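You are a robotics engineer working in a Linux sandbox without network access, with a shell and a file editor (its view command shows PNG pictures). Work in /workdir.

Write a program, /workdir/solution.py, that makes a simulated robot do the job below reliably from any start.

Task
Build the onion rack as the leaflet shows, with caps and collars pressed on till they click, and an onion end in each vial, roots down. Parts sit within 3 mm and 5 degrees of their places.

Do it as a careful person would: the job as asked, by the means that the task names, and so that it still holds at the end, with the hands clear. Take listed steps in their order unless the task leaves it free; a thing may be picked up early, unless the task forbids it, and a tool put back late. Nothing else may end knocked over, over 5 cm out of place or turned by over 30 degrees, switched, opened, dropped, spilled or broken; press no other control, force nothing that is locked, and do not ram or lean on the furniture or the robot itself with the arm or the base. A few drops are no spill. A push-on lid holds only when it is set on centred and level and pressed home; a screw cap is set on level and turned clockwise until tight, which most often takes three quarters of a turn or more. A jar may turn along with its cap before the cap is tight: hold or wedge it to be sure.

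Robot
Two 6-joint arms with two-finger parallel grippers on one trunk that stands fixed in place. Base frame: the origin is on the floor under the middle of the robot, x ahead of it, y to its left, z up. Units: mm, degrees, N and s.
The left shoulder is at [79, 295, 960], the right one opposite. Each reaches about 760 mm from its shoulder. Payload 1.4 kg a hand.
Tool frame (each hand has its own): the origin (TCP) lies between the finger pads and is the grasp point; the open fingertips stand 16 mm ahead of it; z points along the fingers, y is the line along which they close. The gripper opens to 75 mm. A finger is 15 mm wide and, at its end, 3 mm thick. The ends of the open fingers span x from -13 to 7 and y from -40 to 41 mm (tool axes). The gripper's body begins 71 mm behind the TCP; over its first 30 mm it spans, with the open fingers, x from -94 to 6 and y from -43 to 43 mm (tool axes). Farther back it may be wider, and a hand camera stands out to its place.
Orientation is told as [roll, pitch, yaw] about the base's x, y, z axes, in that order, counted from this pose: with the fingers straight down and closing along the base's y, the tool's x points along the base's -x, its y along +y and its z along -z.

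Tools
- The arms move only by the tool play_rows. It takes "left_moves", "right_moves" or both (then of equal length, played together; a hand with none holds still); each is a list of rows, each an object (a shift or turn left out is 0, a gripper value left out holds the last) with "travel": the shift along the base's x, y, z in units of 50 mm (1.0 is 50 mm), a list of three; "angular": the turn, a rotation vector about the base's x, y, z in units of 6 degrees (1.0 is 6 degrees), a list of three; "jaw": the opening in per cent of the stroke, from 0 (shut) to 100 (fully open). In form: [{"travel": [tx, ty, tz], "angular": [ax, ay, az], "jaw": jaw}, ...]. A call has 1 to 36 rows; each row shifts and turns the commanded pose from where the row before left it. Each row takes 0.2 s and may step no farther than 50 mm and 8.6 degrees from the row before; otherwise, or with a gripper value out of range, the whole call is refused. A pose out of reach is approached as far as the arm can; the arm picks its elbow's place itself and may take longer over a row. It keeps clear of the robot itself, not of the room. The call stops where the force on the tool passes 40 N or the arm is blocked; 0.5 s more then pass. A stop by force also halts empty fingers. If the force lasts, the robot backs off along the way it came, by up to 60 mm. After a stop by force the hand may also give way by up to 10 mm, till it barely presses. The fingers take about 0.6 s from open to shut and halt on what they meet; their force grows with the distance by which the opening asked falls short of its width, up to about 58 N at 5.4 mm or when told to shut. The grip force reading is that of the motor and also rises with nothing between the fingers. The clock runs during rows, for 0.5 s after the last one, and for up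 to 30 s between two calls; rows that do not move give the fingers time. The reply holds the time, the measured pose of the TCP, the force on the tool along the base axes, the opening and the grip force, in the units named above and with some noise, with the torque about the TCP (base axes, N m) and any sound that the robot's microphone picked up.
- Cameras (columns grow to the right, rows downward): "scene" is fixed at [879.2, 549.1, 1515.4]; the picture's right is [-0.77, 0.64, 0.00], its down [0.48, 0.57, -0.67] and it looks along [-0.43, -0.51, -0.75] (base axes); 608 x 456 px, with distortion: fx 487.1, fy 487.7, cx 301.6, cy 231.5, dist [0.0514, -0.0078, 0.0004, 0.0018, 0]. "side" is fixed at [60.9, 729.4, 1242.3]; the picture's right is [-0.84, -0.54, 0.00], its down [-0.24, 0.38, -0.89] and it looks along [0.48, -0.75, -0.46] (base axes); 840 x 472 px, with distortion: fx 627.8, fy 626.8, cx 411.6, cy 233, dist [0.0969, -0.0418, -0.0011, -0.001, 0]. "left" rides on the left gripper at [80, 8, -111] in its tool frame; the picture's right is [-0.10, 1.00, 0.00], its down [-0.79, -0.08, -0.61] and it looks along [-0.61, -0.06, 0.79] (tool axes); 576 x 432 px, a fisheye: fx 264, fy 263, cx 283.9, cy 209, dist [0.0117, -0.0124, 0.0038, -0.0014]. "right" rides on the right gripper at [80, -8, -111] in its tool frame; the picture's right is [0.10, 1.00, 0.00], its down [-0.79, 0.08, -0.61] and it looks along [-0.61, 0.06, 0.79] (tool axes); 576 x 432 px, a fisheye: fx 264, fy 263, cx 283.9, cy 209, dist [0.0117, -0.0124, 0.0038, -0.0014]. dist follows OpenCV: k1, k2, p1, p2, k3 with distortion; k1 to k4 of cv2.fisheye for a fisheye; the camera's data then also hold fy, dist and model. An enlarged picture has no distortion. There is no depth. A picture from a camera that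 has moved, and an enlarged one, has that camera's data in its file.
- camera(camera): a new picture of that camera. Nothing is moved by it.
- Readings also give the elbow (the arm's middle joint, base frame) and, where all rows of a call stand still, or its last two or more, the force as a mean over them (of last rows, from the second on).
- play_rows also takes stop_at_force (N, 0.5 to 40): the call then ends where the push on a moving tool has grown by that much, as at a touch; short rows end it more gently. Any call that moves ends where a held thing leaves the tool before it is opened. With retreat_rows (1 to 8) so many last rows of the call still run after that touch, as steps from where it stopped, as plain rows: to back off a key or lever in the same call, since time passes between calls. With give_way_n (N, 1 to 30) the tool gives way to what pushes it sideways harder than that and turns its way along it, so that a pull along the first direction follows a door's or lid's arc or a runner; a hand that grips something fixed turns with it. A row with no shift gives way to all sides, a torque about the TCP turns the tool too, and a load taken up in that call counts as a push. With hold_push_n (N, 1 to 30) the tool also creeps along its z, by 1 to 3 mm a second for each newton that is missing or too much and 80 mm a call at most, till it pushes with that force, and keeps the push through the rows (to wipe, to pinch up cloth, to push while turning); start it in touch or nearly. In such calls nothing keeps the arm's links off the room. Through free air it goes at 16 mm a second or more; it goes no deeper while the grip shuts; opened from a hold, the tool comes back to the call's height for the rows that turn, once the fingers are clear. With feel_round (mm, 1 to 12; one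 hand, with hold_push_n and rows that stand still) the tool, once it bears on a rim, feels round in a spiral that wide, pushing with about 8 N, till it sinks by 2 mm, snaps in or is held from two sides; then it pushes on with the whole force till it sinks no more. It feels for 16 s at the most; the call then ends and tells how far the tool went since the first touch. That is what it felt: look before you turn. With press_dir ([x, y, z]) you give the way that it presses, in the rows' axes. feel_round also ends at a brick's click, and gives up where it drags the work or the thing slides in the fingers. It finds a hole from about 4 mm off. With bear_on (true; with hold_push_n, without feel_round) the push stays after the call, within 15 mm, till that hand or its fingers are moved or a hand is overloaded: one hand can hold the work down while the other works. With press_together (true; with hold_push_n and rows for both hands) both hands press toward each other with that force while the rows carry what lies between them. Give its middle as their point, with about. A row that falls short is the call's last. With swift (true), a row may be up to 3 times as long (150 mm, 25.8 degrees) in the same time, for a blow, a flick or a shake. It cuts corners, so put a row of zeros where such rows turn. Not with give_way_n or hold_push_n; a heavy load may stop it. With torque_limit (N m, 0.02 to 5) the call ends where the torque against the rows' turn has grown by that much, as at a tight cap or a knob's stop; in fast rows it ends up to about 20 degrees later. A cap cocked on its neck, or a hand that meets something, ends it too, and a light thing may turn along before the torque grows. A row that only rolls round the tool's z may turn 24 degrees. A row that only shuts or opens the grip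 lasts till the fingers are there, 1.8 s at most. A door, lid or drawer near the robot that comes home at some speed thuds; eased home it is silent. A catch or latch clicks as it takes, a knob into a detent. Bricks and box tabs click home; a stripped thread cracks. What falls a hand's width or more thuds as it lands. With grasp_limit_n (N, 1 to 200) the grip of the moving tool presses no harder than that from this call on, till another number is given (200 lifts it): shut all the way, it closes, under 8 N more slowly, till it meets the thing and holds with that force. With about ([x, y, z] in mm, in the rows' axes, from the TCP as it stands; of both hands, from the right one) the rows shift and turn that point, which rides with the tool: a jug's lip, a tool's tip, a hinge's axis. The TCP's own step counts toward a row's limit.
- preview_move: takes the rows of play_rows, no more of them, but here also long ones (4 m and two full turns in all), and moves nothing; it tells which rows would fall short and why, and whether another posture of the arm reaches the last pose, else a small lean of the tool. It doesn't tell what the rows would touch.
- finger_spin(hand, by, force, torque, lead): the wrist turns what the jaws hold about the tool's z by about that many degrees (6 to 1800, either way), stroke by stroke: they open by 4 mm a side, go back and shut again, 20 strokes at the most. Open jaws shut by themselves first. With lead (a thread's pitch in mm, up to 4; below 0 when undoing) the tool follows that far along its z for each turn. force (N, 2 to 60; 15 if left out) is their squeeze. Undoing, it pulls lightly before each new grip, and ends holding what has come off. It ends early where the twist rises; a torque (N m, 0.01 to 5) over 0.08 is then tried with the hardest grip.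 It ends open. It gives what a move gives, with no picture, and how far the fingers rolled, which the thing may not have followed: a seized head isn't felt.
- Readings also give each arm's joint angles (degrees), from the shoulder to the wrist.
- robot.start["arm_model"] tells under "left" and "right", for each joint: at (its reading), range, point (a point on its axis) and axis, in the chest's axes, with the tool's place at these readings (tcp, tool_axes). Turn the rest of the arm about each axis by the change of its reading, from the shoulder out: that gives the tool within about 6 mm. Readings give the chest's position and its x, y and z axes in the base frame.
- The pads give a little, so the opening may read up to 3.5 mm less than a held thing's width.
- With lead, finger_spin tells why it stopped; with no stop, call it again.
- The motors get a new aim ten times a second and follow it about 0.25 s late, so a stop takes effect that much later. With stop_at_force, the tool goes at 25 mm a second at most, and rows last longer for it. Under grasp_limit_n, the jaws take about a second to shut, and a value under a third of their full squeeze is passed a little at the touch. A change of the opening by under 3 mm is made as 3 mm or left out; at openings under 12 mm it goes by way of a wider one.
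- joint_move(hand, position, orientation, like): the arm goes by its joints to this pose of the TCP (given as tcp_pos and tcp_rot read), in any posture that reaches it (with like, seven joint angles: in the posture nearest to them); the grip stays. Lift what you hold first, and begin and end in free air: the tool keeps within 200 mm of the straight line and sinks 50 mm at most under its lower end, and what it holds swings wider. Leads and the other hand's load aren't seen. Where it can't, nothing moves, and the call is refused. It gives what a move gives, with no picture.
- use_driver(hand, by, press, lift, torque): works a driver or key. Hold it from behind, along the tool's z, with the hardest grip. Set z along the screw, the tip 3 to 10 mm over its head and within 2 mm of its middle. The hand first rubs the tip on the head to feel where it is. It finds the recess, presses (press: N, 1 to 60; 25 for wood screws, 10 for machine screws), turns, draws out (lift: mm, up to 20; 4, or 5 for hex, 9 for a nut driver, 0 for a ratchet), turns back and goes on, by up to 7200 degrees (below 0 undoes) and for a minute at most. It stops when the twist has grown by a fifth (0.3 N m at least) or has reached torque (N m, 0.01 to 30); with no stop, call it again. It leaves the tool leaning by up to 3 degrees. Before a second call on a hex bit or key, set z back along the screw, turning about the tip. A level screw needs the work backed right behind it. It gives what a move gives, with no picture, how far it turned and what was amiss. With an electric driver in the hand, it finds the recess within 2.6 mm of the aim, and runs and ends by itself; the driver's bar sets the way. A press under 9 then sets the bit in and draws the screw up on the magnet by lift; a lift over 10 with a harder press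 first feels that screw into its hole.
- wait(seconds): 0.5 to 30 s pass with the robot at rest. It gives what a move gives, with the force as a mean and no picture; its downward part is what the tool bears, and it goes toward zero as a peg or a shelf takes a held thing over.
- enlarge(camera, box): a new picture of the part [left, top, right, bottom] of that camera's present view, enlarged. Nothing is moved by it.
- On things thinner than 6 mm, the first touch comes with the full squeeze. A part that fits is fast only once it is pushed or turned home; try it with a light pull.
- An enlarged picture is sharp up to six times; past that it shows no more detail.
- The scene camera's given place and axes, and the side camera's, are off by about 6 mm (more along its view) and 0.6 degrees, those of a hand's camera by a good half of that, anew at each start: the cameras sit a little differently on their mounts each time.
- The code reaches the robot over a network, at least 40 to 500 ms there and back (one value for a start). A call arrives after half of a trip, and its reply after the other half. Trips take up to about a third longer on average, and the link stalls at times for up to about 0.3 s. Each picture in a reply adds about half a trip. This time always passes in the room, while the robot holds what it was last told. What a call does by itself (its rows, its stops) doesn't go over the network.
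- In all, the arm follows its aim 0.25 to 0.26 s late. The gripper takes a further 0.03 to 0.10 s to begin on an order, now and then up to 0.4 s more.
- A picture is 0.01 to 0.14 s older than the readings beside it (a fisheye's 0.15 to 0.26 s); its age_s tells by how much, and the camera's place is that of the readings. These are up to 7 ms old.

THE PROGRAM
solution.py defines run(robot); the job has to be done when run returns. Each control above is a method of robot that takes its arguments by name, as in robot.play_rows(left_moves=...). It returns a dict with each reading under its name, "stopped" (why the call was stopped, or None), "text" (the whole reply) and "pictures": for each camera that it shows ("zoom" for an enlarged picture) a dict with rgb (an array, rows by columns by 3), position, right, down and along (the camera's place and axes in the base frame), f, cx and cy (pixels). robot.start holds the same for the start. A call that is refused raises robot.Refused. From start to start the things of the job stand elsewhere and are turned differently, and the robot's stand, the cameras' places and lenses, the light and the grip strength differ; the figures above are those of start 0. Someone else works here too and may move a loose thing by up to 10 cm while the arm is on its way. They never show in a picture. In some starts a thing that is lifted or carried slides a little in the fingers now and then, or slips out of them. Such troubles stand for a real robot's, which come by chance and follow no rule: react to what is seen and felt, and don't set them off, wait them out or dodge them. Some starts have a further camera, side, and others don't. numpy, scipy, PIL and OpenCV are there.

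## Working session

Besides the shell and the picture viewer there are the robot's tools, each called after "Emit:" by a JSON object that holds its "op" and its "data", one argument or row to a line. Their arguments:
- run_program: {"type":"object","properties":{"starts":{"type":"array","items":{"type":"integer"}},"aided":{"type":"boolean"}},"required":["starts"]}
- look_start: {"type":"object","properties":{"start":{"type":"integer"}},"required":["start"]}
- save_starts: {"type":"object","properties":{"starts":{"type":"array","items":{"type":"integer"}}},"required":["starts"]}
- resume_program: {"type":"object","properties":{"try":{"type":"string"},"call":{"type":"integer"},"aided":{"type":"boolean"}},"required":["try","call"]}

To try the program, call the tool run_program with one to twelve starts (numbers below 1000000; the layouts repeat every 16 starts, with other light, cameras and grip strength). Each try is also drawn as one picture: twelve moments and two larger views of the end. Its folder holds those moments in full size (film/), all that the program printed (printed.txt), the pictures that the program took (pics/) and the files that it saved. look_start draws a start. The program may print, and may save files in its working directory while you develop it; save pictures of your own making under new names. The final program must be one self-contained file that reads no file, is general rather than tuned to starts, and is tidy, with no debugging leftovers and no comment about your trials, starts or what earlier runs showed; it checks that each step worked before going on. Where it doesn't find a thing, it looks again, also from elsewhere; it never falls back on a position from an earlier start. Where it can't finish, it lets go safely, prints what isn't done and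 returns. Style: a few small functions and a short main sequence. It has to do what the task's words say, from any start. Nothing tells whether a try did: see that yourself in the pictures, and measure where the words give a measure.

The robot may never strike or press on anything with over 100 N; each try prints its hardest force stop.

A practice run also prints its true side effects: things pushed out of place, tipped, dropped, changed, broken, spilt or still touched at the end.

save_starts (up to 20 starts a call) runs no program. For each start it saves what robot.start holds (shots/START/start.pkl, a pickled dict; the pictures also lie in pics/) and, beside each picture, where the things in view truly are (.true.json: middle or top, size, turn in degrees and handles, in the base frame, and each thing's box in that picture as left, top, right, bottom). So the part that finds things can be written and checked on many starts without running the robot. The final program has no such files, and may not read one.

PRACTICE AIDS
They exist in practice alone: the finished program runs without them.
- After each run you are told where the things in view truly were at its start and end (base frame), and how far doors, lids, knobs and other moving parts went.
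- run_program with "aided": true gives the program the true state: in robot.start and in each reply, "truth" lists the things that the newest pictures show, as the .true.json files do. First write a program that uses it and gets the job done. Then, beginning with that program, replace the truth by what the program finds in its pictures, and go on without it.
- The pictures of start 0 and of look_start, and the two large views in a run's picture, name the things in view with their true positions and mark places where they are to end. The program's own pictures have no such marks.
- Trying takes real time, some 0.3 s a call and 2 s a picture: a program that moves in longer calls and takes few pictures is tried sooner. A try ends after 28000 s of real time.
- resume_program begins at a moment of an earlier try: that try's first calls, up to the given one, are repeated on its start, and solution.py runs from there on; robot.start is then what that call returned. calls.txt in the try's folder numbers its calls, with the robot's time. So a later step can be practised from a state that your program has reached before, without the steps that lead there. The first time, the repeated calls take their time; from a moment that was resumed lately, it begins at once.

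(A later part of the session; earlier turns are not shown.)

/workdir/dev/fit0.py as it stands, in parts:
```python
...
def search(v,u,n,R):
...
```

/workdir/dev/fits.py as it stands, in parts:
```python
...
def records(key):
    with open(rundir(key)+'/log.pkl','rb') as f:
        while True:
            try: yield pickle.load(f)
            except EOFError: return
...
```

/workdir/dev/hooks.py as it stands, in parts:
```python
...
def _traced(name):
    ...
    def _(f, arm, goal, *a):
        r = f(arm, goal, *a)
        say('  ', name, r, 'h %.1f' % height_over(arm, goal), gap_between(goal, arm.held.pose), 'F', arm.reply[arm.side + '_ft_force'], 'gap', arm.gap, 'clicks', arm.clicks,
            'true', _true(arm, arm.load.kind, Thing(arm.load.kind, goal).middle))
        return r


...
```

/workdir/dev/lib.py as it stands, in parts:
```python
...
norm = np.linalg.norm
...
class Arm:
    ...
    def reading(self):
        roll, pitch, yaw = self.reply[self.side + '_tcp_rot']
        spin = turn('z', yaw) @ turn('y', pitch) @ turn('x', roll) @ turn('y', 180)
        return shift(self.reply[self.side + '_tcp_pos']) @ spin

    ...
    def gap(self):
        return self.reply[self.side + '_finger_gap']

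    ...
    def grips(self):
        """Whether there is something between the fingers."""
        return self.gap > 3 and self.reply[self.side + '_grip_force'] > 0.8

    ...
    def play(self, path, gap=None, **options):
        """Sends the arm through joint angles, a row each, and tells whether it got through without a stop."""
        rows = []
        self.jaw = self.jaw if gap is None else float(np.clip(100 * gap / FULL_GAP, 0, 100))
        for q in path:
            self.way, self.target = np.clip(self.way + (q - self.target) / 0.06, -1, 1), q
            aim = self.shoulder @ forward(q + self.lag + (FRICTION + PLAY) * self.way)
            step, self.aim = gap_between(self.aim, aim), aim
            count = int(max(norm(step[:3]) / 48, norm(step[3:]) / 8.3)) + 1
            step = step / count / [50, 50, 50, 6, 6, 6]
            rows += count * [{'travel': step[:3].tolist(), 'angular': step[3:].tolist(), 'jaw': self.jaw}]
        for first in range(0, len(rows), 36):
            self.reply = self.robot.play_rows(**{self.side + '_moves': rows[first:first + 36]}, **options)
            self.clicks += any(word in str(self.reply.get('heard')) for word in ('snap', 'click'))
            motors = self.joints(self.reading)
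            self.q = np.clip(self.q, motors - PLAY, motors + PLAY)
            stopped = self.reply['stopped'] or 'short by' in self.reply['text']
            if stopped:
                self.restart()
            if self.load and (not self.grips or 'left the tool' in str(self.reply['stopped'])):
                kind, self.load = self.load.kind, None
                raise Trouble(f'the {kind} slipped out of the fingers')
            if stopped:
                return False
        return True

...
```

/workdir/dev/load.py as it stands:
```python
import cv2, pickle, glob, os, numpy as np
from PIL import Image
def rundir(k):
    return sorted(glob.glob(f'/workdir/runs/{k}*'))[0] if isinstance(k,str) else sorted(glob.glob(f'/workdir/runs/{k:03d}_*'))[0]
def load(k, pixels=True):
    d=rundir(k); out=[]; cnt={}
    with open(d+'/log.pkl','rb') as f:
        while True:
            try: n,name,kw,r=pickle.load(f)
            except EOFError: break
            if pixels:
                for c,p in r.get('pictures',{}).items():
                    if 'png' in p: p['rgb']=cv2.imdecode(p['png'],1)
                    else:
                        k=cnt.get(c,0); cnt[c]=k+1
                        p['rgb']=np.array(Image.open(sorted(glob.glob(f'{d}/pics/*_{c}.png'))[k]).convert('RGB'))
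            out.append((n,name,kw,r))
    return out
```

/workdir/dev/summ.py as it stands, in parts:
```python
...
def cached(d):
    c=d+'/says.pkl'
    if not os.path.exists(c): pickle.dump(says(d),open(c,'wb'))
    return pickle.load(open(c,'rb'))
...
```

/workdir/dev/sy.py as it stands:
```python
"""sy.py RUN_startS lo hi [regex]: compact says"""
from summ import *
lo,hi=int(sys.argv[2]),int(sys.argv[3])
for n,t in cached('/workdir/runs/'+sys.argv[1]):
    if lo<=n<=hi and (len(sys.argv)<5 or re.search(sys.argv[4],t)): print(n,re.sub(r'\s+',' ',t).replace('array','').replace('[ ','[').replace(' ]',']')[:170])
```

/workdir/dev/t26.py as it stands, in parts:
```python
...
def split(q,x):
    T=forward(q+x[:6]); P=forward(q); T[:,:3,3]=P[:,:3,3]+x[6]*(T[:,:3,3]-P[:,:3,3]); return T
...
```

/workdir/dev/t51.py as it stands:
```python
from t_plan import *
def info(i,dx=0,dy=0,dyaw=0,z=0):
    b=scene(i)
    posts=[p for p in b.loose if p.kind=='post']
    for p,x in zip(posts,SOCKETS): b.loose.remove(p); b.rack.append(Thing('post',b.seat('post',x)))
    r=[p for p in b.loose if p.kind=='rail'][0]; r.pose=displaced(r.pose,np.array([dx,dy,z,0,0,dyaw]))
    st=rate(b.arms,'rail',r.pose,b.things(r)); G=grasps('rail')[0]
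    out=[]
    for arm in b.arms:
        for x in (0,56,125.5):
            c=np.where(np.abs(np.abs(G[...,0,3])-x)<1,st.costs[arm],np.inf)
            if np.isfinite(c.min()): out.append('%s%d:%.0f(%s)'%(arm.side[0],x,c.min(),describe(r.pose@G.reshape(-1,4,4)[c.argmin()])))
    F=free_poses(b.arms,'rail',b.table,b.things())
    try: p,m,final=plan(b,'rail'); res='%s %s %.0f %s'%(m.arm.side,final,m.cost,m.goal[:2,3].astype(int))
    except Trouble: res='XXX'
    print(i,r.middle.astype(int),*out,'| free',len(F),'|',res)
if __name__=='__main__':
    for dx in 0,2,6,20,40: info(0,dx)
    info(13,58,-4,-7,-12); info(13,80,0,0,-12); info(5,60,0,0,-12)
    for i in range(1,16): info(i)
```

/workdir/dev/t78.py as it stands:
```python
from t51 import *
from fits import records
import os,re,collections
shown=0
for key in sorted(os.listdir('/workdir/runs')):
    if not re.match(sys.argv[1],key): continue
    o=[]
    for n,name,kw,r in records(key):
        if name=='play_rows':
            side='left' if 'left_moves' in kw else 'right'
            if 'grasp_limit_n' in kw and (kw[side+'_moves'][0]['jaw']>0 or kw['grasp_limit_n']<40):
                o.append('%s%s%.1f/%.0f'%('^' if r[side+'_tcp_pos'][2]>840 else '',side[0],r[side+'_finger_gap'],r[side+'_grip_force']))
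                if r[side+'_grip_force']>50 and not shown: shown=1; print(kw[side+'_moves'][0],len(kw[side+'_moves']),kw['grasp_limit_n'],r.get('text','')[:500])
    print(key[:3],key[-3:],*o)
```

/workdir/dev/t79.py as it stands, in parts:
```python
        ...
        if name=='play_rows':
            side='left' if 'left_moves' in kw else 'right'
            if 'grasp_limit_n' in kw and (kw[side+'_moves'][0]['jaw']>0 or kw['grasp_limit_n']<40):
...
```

View /workdir/runs/039_start188/film.png

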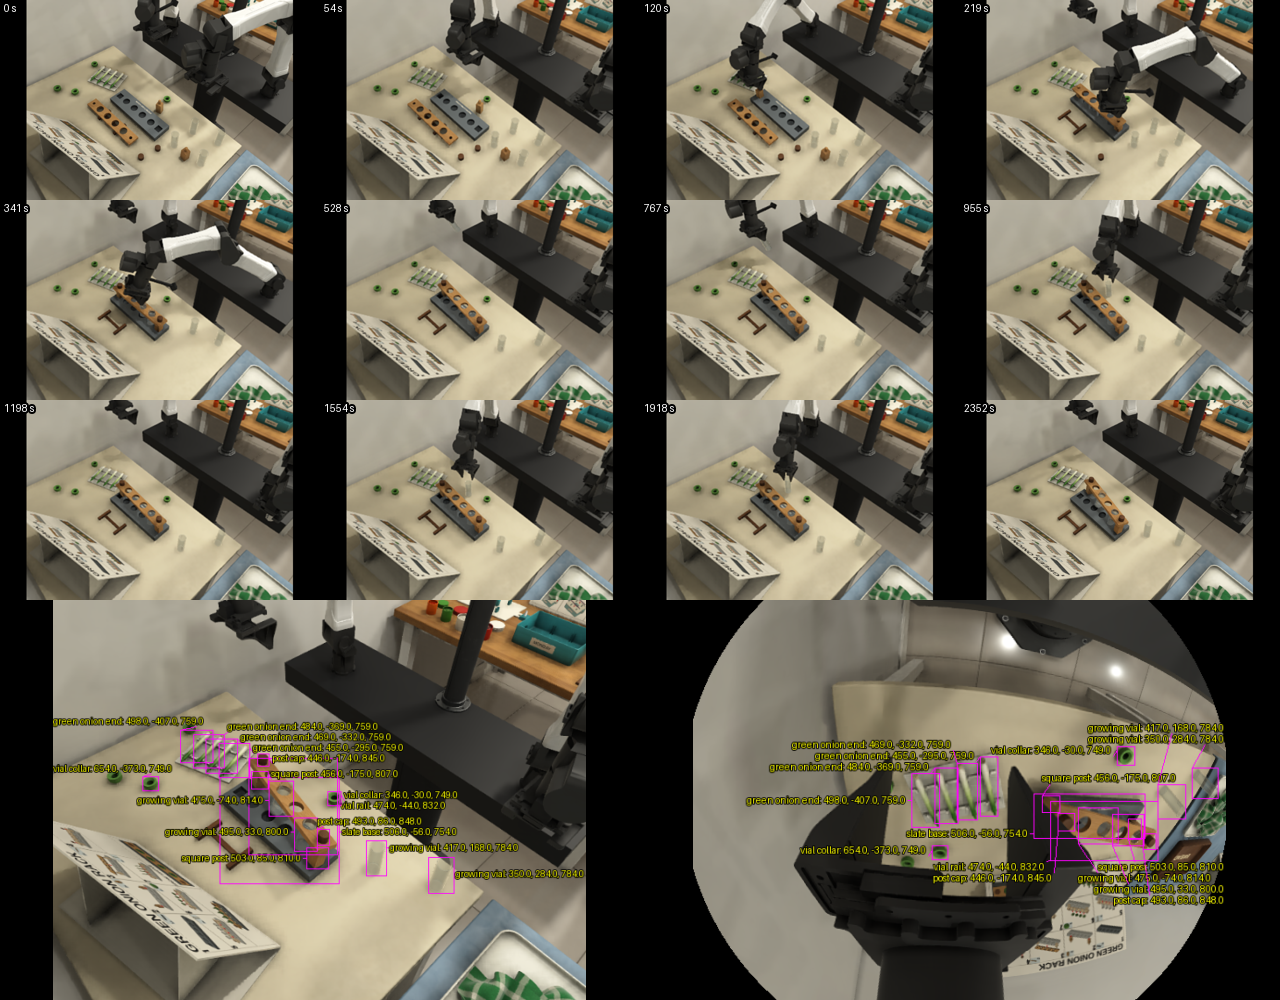

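```bash
cd /workdir/dev; export OMP_NUM_THREADS=1 OPENBLAS_NUM_THREADS=1; cat > t80.py <<'E'
from t51 import *
from fits import records
key,lo,hi=sys.argv[1],int(sys.argv[2]),int(sys.argv[3]); words=sys.argv[4].split(',')
for n,name,kw,r in records(key):
    if lo<=n<=hi and name=='play_rows':
        side='left' if 'left_moves' in kw else 'right'; p=np.array(r[side+'_tcp_pos'])
        o=[]
        for w in words:
            T=[t for t in r.get('truth',[]) if w in t['name']]
            T=sorted(T,key=lambda t:norm(np.subtract(t['centre'],p)))[:2 if w=='square' else 1]
            o+=['%s %s/%d'%(w[:4],np.round(t['centre']).astype(int).tolist(),t['tilt']) for t in T]
        print(n,side[0],len(kw[side+'_moves']),p,'g%.1f/%.0f'%(r[side+'_finger_gap'],r[side+'_grip_force']),'F',r[side+'_ft_force'],r.get('heard') or '',r['stopped'] or '',*o)
    if n>hi: break
E
python3 t80.py 039_start188 192 212 growing,rail,square | cut -c1-220; sed -n 1,200p ../src/3_vision.py
```

```text
192 l 5 [494.5 164.4 840.9] g46.0/0 F [0.5, 0.0, 2.3]   grow [495, 167, 784]/0 rail [506, -56, 818]/0 squa [500, 76, 794]/0 squa [512, -188, 794]/0
193 l 4 [493.1 163.  831.5] g46.0/0 F [0.4, -0.4, 2.4]   grow [495, 167, 784]/0 rail [506, -56, 818]/0 squa [500, 76, 794]/0 squa [512, -188, 794]/0
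194 l 6 [492.7 162.3 830.7] g30.8/60 F [-0.3, 0.3, 2.3]   grow [494, 166, 784]/1 rail [506, -56, 818]/0 squa [500, 76, 794]/0 squa [512, -188, 794]/0
195 l 7 [490.8 162.6 855.4] g30.4/60 F [1.0, 0.4, -3.4]   grow [490, 166, 796]/1 rail [506, -56, 818]/0 squa [500, 76, 794]/0 squa [512, -188, 794]/0
196 l 17 [496.9 -28.1 950.9] g30.4/60 F [0.1, 0.0, -1.1]   grow [504, -28, 888]/9 rail [506, -56, 818]/0 squa [500, 76, 794]/0 squa [512, -188, 794]/0
198 l 5 [500.4 -28.7 933.8] g30.4/60 F [-6.4, 4.4, -2.2]   grow [504, -30, 872]/8 rail [506, -56, 818]/0 squa [500, 76, 794]/0 squa [512, -188, 794]/0
200 l 4 [499.4 -27.8 928.1] g30.4/60 F [-3.0, 2.5, 1.0]   grow [506, -26, 866]/7 rail [507, -56, 818]/2 squa [501, 76, 794]/1 squa [512, -188, 794]/2
201 l 4 [500.6 -28.8 927.2] g30.4/59 F [2.0, -1.2, 4.6]   grow [508, -26, 866]/8 rail [510, -56, 819]/5 squa [503, 76, 795]/5 squa [514, -188, 795]/5
202 l 20 [500.8 -31.3 884.6] g30.4/60 F [0.8, -1.5, -1.0]   grow [498, -26, 823]/2 rail [500, -55, 819]/6 squa [497, 77, 795]/6 squa [508, -187, 795]/6
203 l 16 [498.5 -31.5 870.9] g30.4/59 F [-5.0, 3.5, 12.0]   grow [498, -26, 812]/0 rail [500, -55, 819]/6 squa [497, 77, 795]/6 squa [508, -187, 795]/6
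204 l 26 [500.4 -31.2 871.6] g30.4/60 F [3.4, -3.5, 11.8]   grow [499, -27, 812]/0 rail [501, -55, 819]/4 squa [498, 76, 795]/4 squa [509, -188, 795]/4
205 l 26 [500.9 -31.2 871.5] g30.4/60 F [3.4, -3.6, 11.0]   grow [499, -26, 812]/1 rail [501, -55, 819]/4 squa [498, 76, 795]/4 squa [509, -188, 795]/4
206 l 3 [501.1 -31.6 873.7] g30.4/59 F [7.6, -4.8, 2.9]   grow [500, -26, 812]/1 rail [501, -55, 819]/4 squa [498, 76, 795]/4 squa [509, -187, 795]/4
207 l 11 [500.3 -28.7 918.1] g30.4/60 F [-3.7, 2.5, -3.5]   grow [498, -24, 856]/1 rail [498, -52, 826]/6 squa [497, 78, 796]/7 squa [506, -186, 808]/7
208 l 8 [491.4 -26.  928.7] g30.4/60 F [8.7, -6.1, 0.1]   grow [492, -23, 865]/2 rail [492, -53, 833]/2 squa [499, 78, 806]/3 squa [488, -186, 812]/2
210 l 10 [422.7  67.1 973.9] g30.4/59 F [6.4, -4.4, 1.4]   grow [414, 71, 915]/7 rail [492, -50, 832]/0 squa [497, 82, 808]/0 squa [486, -182, 808]/0
212 l 14 [471.5 315.7 978.9] g30.4/60 F [4.2, -0.5, 0.0]   grow [468, 314, 920]/2 rail [492, -50, 832]/0 squa [497, 82, 808]/0 squa [486, -182, 808]/0

# ---------------------------------------------------------------- pictures

def sample(image, pixels, outside=None):
    """The image's values at pixel positions of any shape."""
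    flat = pixels.reshape(-1, 2).astype(np.float32)
    grid = np.vstack([flat, np.zeros((-len(flat) % 1024, 2), np.float32)]).reshape(-1, 1024, 2)
    border = cv2.BORDER_REPLICATE if outside is None else cv2.BORDER_CONSTANT
    values = cv2.remap(image, grid, None, cv2.INTER_LINEAR, borderMode=border, borderValue=outside or 0)
    return values.reshape(-1, *image.shape[2:])[:len(flat)].reshape(*pixels.shape[:-1], *image.shape[2:])


def paint(image, pixels, value, margin):
    """Fills the convex hull of pixel positions, and a margin round it."""
    hull = cv2.convexHull(np.clip(pixels, -3000, 3000).astype(np.int32))
    cv2.fillConvexPoly(image, hull, value)
    cv2.polylines(image, [hull], True, value, margin)


def contrast(slopes, pixels, across):
    """By how much a picture changes more across expected edges than along them."""
    du, dv = (sample(slope, pixels) for slope in slopes)
    cu, cv = across[..., :1], across[..., 1:]
    return norm(du * cu + dv * cv, axis=-1) - norm(dv * cu - du * cv, axis=-1)


class View:
    """A hand camera's picture, wide or enlarged, with the camera's pose and a map of what the hand hides."""

    def __init__(self, picture):
        self.rgb = picture['rgb']
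        self.focal = np.array([picture['f'], picture.get('fy', picture['f'])])
        self.centre = np.array([picture['cx'], picture['cy']])
        self.fisheye = picture['dist'] if picture.get('model') == 'fisheye' else None
        self.pose = frame(np.array([picture['right'], picture['down'], picture['along']]).T, picture['position'])
        self.tone = cv2.GaussianBlur(np.sqrt(self.rgb.astype(np.float32) + 4), (0, 0), 0.8)
        self.blind = np.zeros(self.rgb.shape[:2], np.float32)
        if self.fisheye is not None:
            rows, columns = np.indices(self.blind.shape)
            self.blind[np.hypot(columns - self.centre[0], rows - self.centre[1]) > 1.06 * self.focal[0]] = 1

    @property
    def eye(self):
        return self.pose[:3, 3]

    def project(self, points):
        p = (np.asarray(points, float) - self.eye) @ self.pose[:3, :3]
        if self.fisheye is None:
            return p[..., :2] / np.maximum(p[..., 2:], 1) * self.focal + self.centre
        radius = np.hypot(p[..., 0], p[..., 1]) + 1e-9
        angle = np.minimum(np.arctan2(radius, p[..., 2]), 1.5)
        bent = angle * np.polyval([*self.fisheye[3::-1], 1], angle ** 2)
        return p[..., :2] * (bent / radius)[..., None] * self.focal + self.centre

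    def cover(self, points):
        """Marks the convex hull of the points as hidden."""
        paint(self.blind, self.project(points), 1, 2 + int(self.focal[0] / 100))

    def shows(self, pixels):
        return sample(self.blind, pixels, outside=1) < 0.01

    def edge_pixels(self, points, directions):
        """Where edge points fall in the picture, and the unit vectors across the edges there."""
        pixels = self.project(points)
        along = self.project(points + 0.1 * directions) - pixels
        return pixels, along[:, ::-1] * [-1, 1] / (norm(along, axis=1, keepdims=True) + 1e-9)

    def slopes(self, blur):
        tone = cv2.GaussianBlur(self.tone, (0, 0), blur)
        return cv2.Sobel(tone, -1, 1, 0) * (blur / 4), cv2.Sobel(tone, -1, 0, 1) * (blur / 4)

    def edges_across(self, pixels, across, strong, reach):
        """The few clearest edges of the picture across each expected edge: how far across they lie, and how clear
        they are, from 0 to 1."""
        steps = np.arange(-reach - 1.5, reach + 1.51, 0.5)
        lines = pixels[:, None] + steps[:, None] * across[:, None]
        along = across[:, None, ::-1] * [-1, 1] * max(0.7, self.focal[0] / 600)
        profile = sum(sample(self.tone, lines + k * along) for k in range(-2, 3)) / 5
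        slope = norm(profile[:, 2:] - profile[:, :-2], axis=2) / strong
        a, b, c = slope[:, :-2], slope[:, 1:-1], slope[:, 2:]
        offset = steps[2:-2] + 0.5 * np.clip(0.5 * (a - c) / (a - 2 * b + c - 1e-9), -1, 1)
        peaks = b * (b >= c) * (b > a)
        best = np.argsort(-peaks, axis=1)[:, :6]
        return np.take_along_axis(offset, best, 1), np.minimum(np.take_along_axis(peaks, best, 1), 1)


def visible_edges(view, things, others):
    """The things' edge points that neither they, the others nor the hand hide, and the contrast to expect. Onions lean
    freely in the rack, so they count only on their own."""
    found = []
    for thing in [thing for thing in things if thing.kind != 'onion'] or things:
        points, directions = thing.edges(view.eye)
        shown = view.shows(view.project(points))
        for other in (*things, *others):
            if other is not thing and shown.any():
                shown &= ~other.hides(view.eye, points, -0.15 if other in things else 1.5)
        strong = np.full((shown.sum(), 1), 0.15 if thing.kind == 'vial' else 0.4)
        found.append((points[shown], directions[shown], strong))
    return joined(found)


def slide_edges(view, pixels, across, strong, reach):
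    """Slides the expected edges over the picture. Gives the slide at which most of them meet an edge, and its merit."""
    stride = max(1.5, reach / 12)
    steps = stride * np.arange(-np.ceil(reach / stride), np.ceil(reach / stride) + 1)
    slides = np.stack(np.meshgrid(steps, steps), -1).reshape(-1, 2)
    at = pixels + slides[:, None]
    merit = np.clip(contrast(view.slopes(max(1, 0.6 * stride)), at, across) / strong[:, 0] / 2, -1, 1) * view.shows(at)
    merit = merit.mean(1) * (1 - 0.1 * (norm(slides, axis=1) / (reach + stride)) ** 2)
    return slides[merit.argmax()], merit.max()


def settle(x, rates, offsets, clear, widths, tries):
    """Moves parameters that are expected to be 0 +- 1 till the expected edges lie on edges of the picture, from several
    starts and with ever narrower tolerance. Gives the best outcome, its merit, and the share of confirmed edges."""
    count, tight = len(rates), widths[-1]
    scatter = np.linalg.cholesky(inv(np.eye(6) + rates.T @ rates / (count * (1.5 * widths[0]) ** 2)))
    steps = np.random.default_rng(0).normal(size=(tries, 6)) @ scatter.T * (np.arange(tries) > 0)[:, None]
    for width in np.repeat(widths, 2):
        misses = offsets - (steps @ rates.T)[..., None]
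        pulls = clear * np.exp(-0.5 * (misses / width) ** 2)
        weights = pulls / (pulls.sum(2, keepdims=True) + 0.15) * 40 / count / (0.7 * width) ** 2
        stiffness = (weights.sum(2)[:, None] * rates.T) @ rates + np.eye(6)
        steps = np.linalg.solve(stiffness, ((weights * offsets).sum(2) @ rates - x)[..., None])[..., 0]
    misses = offsets - (steps @ rates.T)[..., None]
    shares = (clear / (1 + (misses / (1.4 * tight)) ** 4)).max(2).mean(1)
    merits = shares - np.minimum((x + steps) ** 2, 16).sum(1) / 150
    best = merits.argmax()
    return x + steps[best], merits[best], shares[best]


def align(view, things, pivot, spread, reach, others=(), turns=(0,)):
    """Fits things, as one body, to a picture.

    They may shift and turn about the pivot pose's axes by about spread (three mm, three degrees); they are looked
    for within reach mm and at the given turns about the pivot's z. Returns the motion that puts them right and
    the share of their edges that the picture then confirms.
    """
    scale = view.focal[0] / np.mean([norm(thing.middle - view.eye) for thing in things])
    tight, loose = np.hypot(0.45, 0.17 * scale), max(1.5, scale, reach * scale / 12)

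    def motion(x, angle):
        return pivot @ twist(x * spread) @ turn('z', angle) @ inv(pivot)

    def expect(x, angle):
        move = motion(x, angle)
        points, directions, strong = visible_edges(view, [thing.moved(move) for thing in things], others)
        if len(points) < 20:
            raise Trouble('out of sight')
        pixels, across = view.edge_pixels(points, directions)
        rates = [view.project(carry(motion(x + 0.01 * e, angle) @ inv(move), points)) - pixels for e in np.eye(6)]
        return pixels, across, strong, np.stack(rates, 2) / 0.01

    def start(angle):
        pixels, across, strong, rates = expect(np.zeros(6), angle)
        slide, merit = slide_edges(view, pixels, across, strong, reach * scale)
        rates, wanted = rates.reshape(-1, 6), np.tile(slide, len(pixels))
        stiffness = rates.T @ rates + len(pixels) * (0.5 * loose) ** 2 * np.eye(6)
        return merit + (angle == 0), angle, np.linalg.solve(stiffness, rates.T @ wanted)

    def finish(angle, x):
        for width, tries in (loose, 40), (np.sqrt(loose * tight), 10), (tight, 1):
            pixels, across, strong, rates = expect(x, angle)
            found, rates = view.edges_across(pixels, across, strong, 5 * width), np.einsum('ni,nik->nk', across, rates)
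            x, merit, share = settle(x, rates, *found, np.geomspace(width, tight, 4), tries)
        return merit - 0.05 * (angle != 0), float(share), motion(x, angle)

    try:
        fits = [finish(angle, x) for _, angle, x in sorted(map(start, turns), key=lambda first: -first[0])[:4]]
    except Trouble:
        return np.eye(4), 0.0
    _, share, move = max(fits, key=lambda fit: fit[0])
    return move, share


def refit(view, things, others, pivot, spread, reach, turns=(0,), least=0.0):
    """Corrects the poses of things, as one body, if a picture confirms at least a share of their edges. Returns
    the share that it confirms."""
    move, share = align(view, things, pivot, spread, reach, others, turns)
    if share >= least:
        for thing in things:
            thing.pose = move @ thing.pose
    return share
```

```bash
cd /workdir/dev; export OMP_NUM_THREADS=1 OPENBLAS_NUM_THREADS=1; cat fits.py | head -50; python3 fits.py 039_start188:176-178 039_start188:196-198 2>&1 | tail -3
```

```text
"""fits.py run calls(comma list or a-b) [cols scale] [-b]: draws the fits (blue before, red after) in the pictures of those calls"""
from dbg import *
import pickle
from load import rundir
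def records(key):
    with open(rundir(key)+'/log.pkl','rb') as f:
        while True:
            try: yield pickle.load(f)
            except EOFError: return
def show(key,want):
    pics={}; ims={}; notes={}
    for n,name,kw,r in records(key):
        if name in('camera','enlarge') and n in want:
            pics[n]=p=list(r['pictures'].values())[0]; p['rgb']=cv2.imdecode(p['png'],1); ims[n]=p['rgb'].copy(); cv2.putText(ims[n],key[-2:]+':'+str(n),(4,20),0,.7,(255,0,255),2)
        if name=='note' and kw.get('what')=='align' and kw['pic'] in pics:
            N=notes.setdefault(kw['pic'],{}); k=kw['things'][0][0]
            if k not in N or kw['share']-.12>N[k]['share']: N[k]=kw
    for n,N in notes.items():
        for line,(k,kw) in enumerate(N.items()):
            v=View(pics[n]); v.pose=kw['pose']
            for piece in hand_pieces(kw['gap']): v.cover(carry(kw['tool'],piece))
            oth=[Thing(*t) for t in kw['others']]
            try:
                if '-b' in sys.argv: draw(v,[Thing(*t) for t in kw['things']],oth,(0,80,255),ims[n])
                draw(v,[Thing(k_,kw['move']@p,s) for k_,p,s in kw['things']],oth,(255,0,0) if line==0 else (255,255,0),ims[n])
            except Exception as e: print(e)
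            cv2.putText(ims[n],'%s %.2f'%(k,kw['share']),(4,42+22*line),0,.7,(255,0,255),2)
    return list(ims.values())
if __name__=='__main__':
    ims=[]; a=[]
    for x in sys.argv[1:]:
        if ':' in x:
            key,calls=x.split(':'); want=set()
            for c in calls.split(','):
                lo,_,hi=c.partition('-'); want|=set(range(int(lo),int(hi or lo)+1))
            ims+=show(key,want)
        elif x[0]!='-': a.append(x)
    mont(ims,'/tmp/m1.png',int(a[0]) if a else 4,float(a[1]) if len(a)>1 else .8)
```

```bash
cd /workdir/dev; export OMP_NUM_THREADS=1 OPENBLAS_NUM_THREADS=1; python3 fits.py 039_start188:177,179,197,199 2 1.0 2>&1 | tail -3
```

```text
(no output)
```

View /tmp/m1.png

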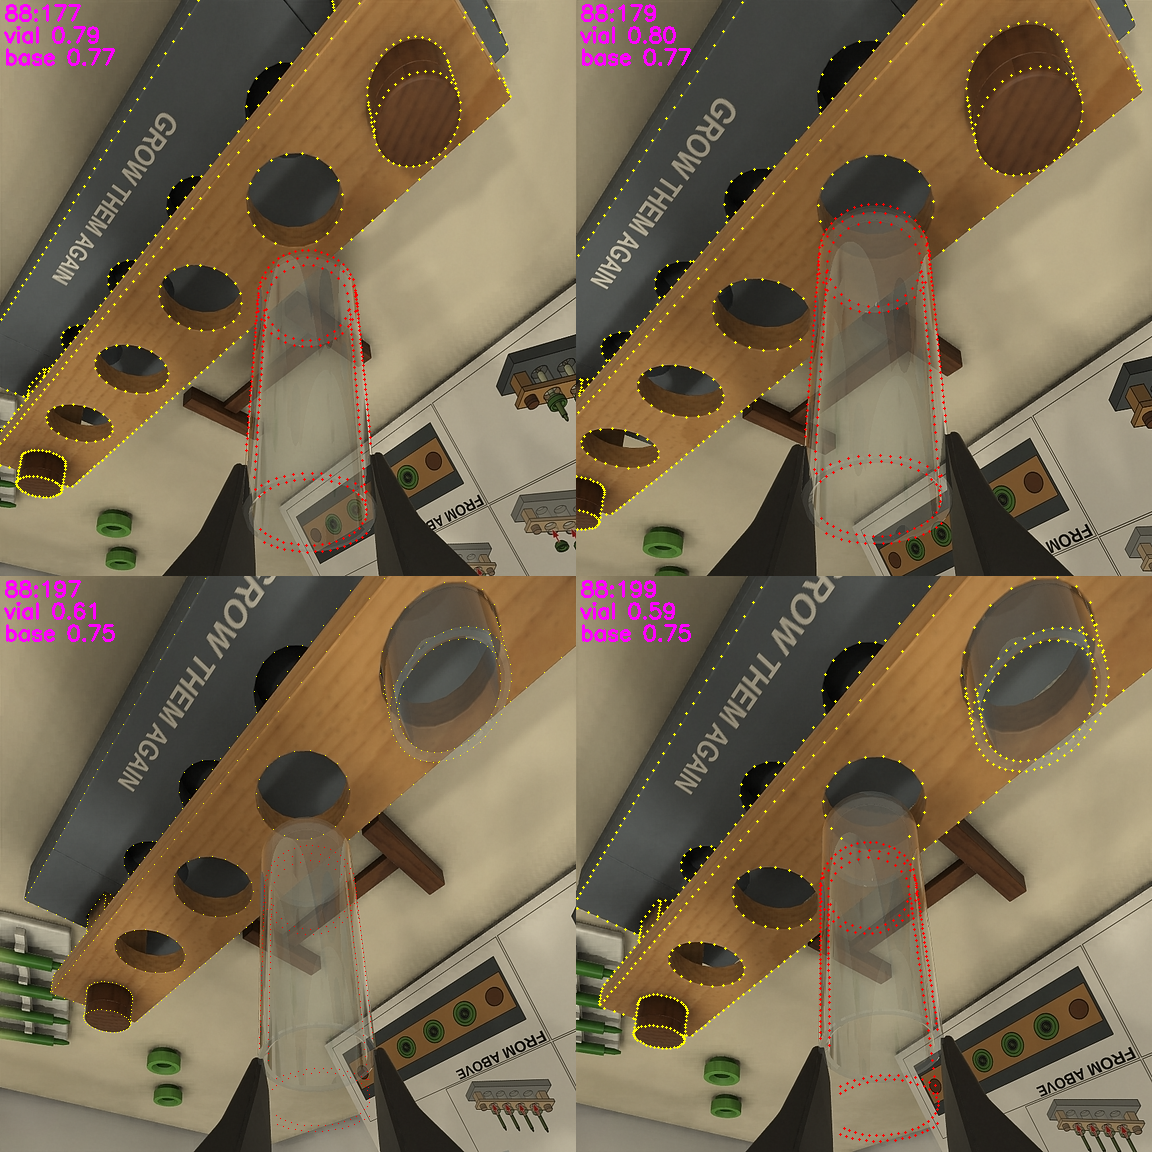

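```bash
cd /workdir/dev; export OMP_NUM_THREADS=1 OPENBLAS_NUM_THREADS=1; cat > t81.py <<'E'
from summ import *
import os
num=r'[-\d.e]+'
def vec(t):
    m=re.search(r'true \(array\(\[([^\]]+)\]\), (\d+)',t)
    return (np.array([float(x) for x in m.group(1).split(',')]),int(m.group(2))) if m else (None,None)
total=0
for key in sorted(os.listdir('/workdir/runs')):
    if not re.match(sys.argv[1],key) or not os.path.exists('/workdir/runs/'+key+'/log.pkl'): continue
    S=cached('/workdir/runs/'+key); kind=None
    for i,(n,t) in enumerate(S):
        if t.startswith('PLAN'): kind=t.split()[1]+' '+t.split()[3]; pitch=re.search(r'pitch (\S+)',t).group(1)
        if 'picked' in t:
            total+=1; seq=[]
            for m,u in S[i:i+4]:
                if 'picked' in u or 'sight' in u or 'set down' in u:
                    v,tl=vec(u); sh=re.search(r'load (\d\.\d\d)',u)
                    if v is not None: seq.append((m,v,sh.group(1) if sh else ''))
                elif 'TROUBLE' in u: seq.append((m,None,u[8:45]))
            if any(v is not None and abs(v[2])>4.5 for m,v,s in seq) or any('slipped' in s for m,v,s in seq):
                print(key[:3],key.split('start')[1],n,kind,pitch,*['%s%s'%(np.round(v).astype(int).tolist() if v is not None else '',s) for m,v,s in seq])
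print(total)
E
timeout 550 python3 t81.py '0(2[2-9]|3[0-9])' | cut -c1-170
```

```text
Traceback (most recent call last):
  File "/workdir/dev/t81.py", line 17, in <module>
    v,tl=vec(u); sh=re.search(r'load (\d\.\d\d)',u)
         ~~~^^^
  File "/workdir/dev/t81.py", line 6, in vec
    return (np.array([float(x) for x in m.group(1).split(',')]),int(m.group(2))) if m else (None,None)
            ^^
NameError: name 'np' is not defined. Did you mean: 'n'?
```

```bash
cd /workdir/dev; export OMP_NUM_THREADS=1 OPENBLAS_NUM_THREADS=1; python3 sy.py 039_start179 380 620 | cut -c1-200 | head -50; timeout 400 python3 t78.py 039 | cut -c1-250
```

```text
384  picked: moved [-2.9 0.8 0.6] share 0.73 gap 10.4 load [-0.9 0. -1.8] true (([2.5, 3.7, 0.7]), 90)
393  set down onion load 0.70 [-0.8 0.5 0.6 -0.1 -0.1 -0.] true (([-3.4, 1.4, -0.5]), 91)
393 PLAN onion left final [424 128 745] -> [484 -97 758] cost 9.4 pitch -18>72 hold [-12.4 0. 76.] t=816 cpu 2
402  picked: moved [-0.9 -0.4 0.5] share 0.87 gap 10.4 load [-0. 0. 1.2] true (([-2.7, 1.4, -1.6]), 91)
405  sight load 0.77 [0. -0.4 0.1 -0. -0.2 0.] rack 0.66 [0.6 -1.2 -0.3] tilt 0 true (([0.5, 0.8, -1.]), 1)
408  sight load 0.86 [-0.2 0.2 0.4 -0. -0.2 0.1] rack 0.68 [0.2 0.5 0.5] tilt 0 true (([-0.1, 0.3, -0.7]), 1)
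411  enter True h 67.5 [-6.7 7.1 67.3 1.9 2.1 0.1] F [0.4, -0.1, 2.0] gap 10.4 clicks 0 true (([1.2, -57. , 1.3]), 4)
412  sink True h 37.5 [0.5 1.4 37.4 0. 0.3 0.3] F [-0.7, 0.1, 2.5] gap 10.4 clicks 0 true (([0.1, 1.9, 36.5]), 7)
416  CHECK onion 0.80 [0.6 0.6 -0.6 -1.6 -3.9 0.] true (([0. , -1. , 1.5]), 6) calls 1 ok
416 PLAN onion right relay [589 -464 758] -> [365 95 748] cost 3.4 pitch 24>24 hold [-10.5 0. 67.3] t=860 cpu 18
425  picked: moved [-2.9 2.3 0.3] share 0.70 gap 10.4 load [0.4 0. 0.1] true (([1.7, 1.3, -1.]), 91)
426 STOP stopped in row 22 (right hand): the held thing left the tool
426 TROUBLE the onion slipped out of the fingers
456 STOCK 1s base [484.8 -126.8 754.] [0.75, 0.73, 0.71, 0.63] rack 16 onion[602, -164] onion[590, -503]
456 PLAN onion right relay [590 -503 758] -> [365 35 748] cost 3.3 pitch 21>21 hold [-10.6 1.9 67.9] t=1014 cpu 16
467 TROUBLE the fingers did not close properly on the onion
495 STOCK 1s base [484.7 -126.9 754.] [0.75, 0.73, 0.62, 0.59] rack 16 onion[587, -507] onion[603, -179]
495 PLAN onion right relay [587 -507 758] -> [380 110 748] cost 4.1 pitch 30>30 hold [-9.8 -1.7 66.2] t=1125 cpu 15
503  picked: moved [-2.1 0.9 0.4] share 0.75 gap 10.4 load [-1.3 0. -1.7] true (([1.9, 1. , -0.7]), 90)
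512  set down onion load 0.61 [-0. 0.1 0.4 0.2 0.1 -0.3] true (([2.8, 2.7, 0.5]), 91)
512 PLAN onion left final [413 169 745] -> [487 -42 758] cost 9.6 pitch -18>72 hold [-12.2 -2.1 76.] t=1090 cpu 1
521  picked: moved [3.2 2.4 0.9] share 0.81 gap 11.0 load [-0.1 0. 1.8] true (([0.1, 0.7, -1.7]), 91)
524  sight load 0.83 [1. -0. -0.2 -0. -0.1 0.2] rack 0.69 [-0.9 0.9 0.4] tilt 0 true (([0.5, 0.3, 0.1]), 1)
527  sight load 0.82 [-0. -0. 0.1 0. -0.1 -0.] rack 0.68 [0.2 0.2 0.1] tilt 0 true (([0.2, 0.8, 0.3]), 1)
530  enter True h 64.7 [-9.6 8.1 64.4 2.5 2.6 -0.2] F [1.1, 1.4, 1.8] gap 10.8 clicks 0 true (([-1.7, -57. , 1.3]), 6)
531  sink True h 35.5 [0.2 0.8 35.5 0.3 -0.1 0.2] F [0.6, -0.1, 2.7] gap 10.1 clicks 0 true (([0.2, 0.9, 35.5]), 6)
535  CHECK onion 0.79 [0.7 1.1 -0.4 -1.2 -4. 0.] true (([0.1, 1. , 1.5]), 5) calls 1 ok
535 TROUBLE no hand can take the next onion to its place
564 STOCK 1s base [485. -125.8 754.] [0.74, 0.73, 0.67, 0.72] rack 17 onion[601, -158]
564 TROUBLE no hand can take the next onion to its place
594 STOCK 1s base [484.7 -127. 754.] [0.75, 0.73, 0.62, 0.6] rack 17 onion[606, -174]
594 TROUBLE no hand can take the next onion to its place
039 178 r10.6/7 r9.9/30 r9.2/6 r10.6/7 l10.8/3 ^l9.4/7 ^l9.2/26 ^l9.7/8 ^r9.9/4 ^r9.9/6 ^r9.9/2 ^r9.7/8
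039 179 r10.6/7 l10.6/4 r10.4/8 l10.4/6 r10.3/8 r0.0/6 r0.0/6 r0.0/6 r10.4/7 l10.8/2
039 180 r10.6/7 r10.4/8 r10.6/7 r10.6/7
039 182 r10.5/7 r10.9/4 r10.5/7 r10.5/7 ^l9.5/7 ^l8.8/29 ^l9.2/26 ^l8.8/24 ^r9.5/7
039 183 r10.5/7 r10.5/7 r10.1/30 r10.5/3 ^l9.8/7 ^l9.8/7 ^r9.4/7 ^r9.8/5 ^r9.0/35 ^r9.8/7
039 184 r10.6/7 r10.2/20 r10.6/6 r10.6/4 r10.6/7 l9.9/23 r10.2/6 l10.2/19 ^l9.2/24 ^l9.6/7 ^r9.6/6 ^r9.6/7 ^r9.9/3 ^r9.6/8
039 185 r10.4/8 r10.5/7 r10.7/7 r10.7/7 ^l9.8/8 ^l9.8/7 ^l9.8/6 ^l9.1/37 ^l9.8/8
039 186 r10.9/3 r10.7/6 r10.4/6 r10.4/6 ^l9.9/6 ^r9.9/5
039 187 r10.4/5 r10.4/7 r10.4/8 r10.4/6 ^l9.6/6 ^r9.6/7
039 188
039 191 r10.7/6 r10.3/6 r9.9/22 r10.7/6 l10.5/6 ^r9.6/6 ^r9.8/6
039 192 r10.4/7 r10.0/24 r10.4/3 r10.4/8 ^l9.2/26 ^r10.0/5
```

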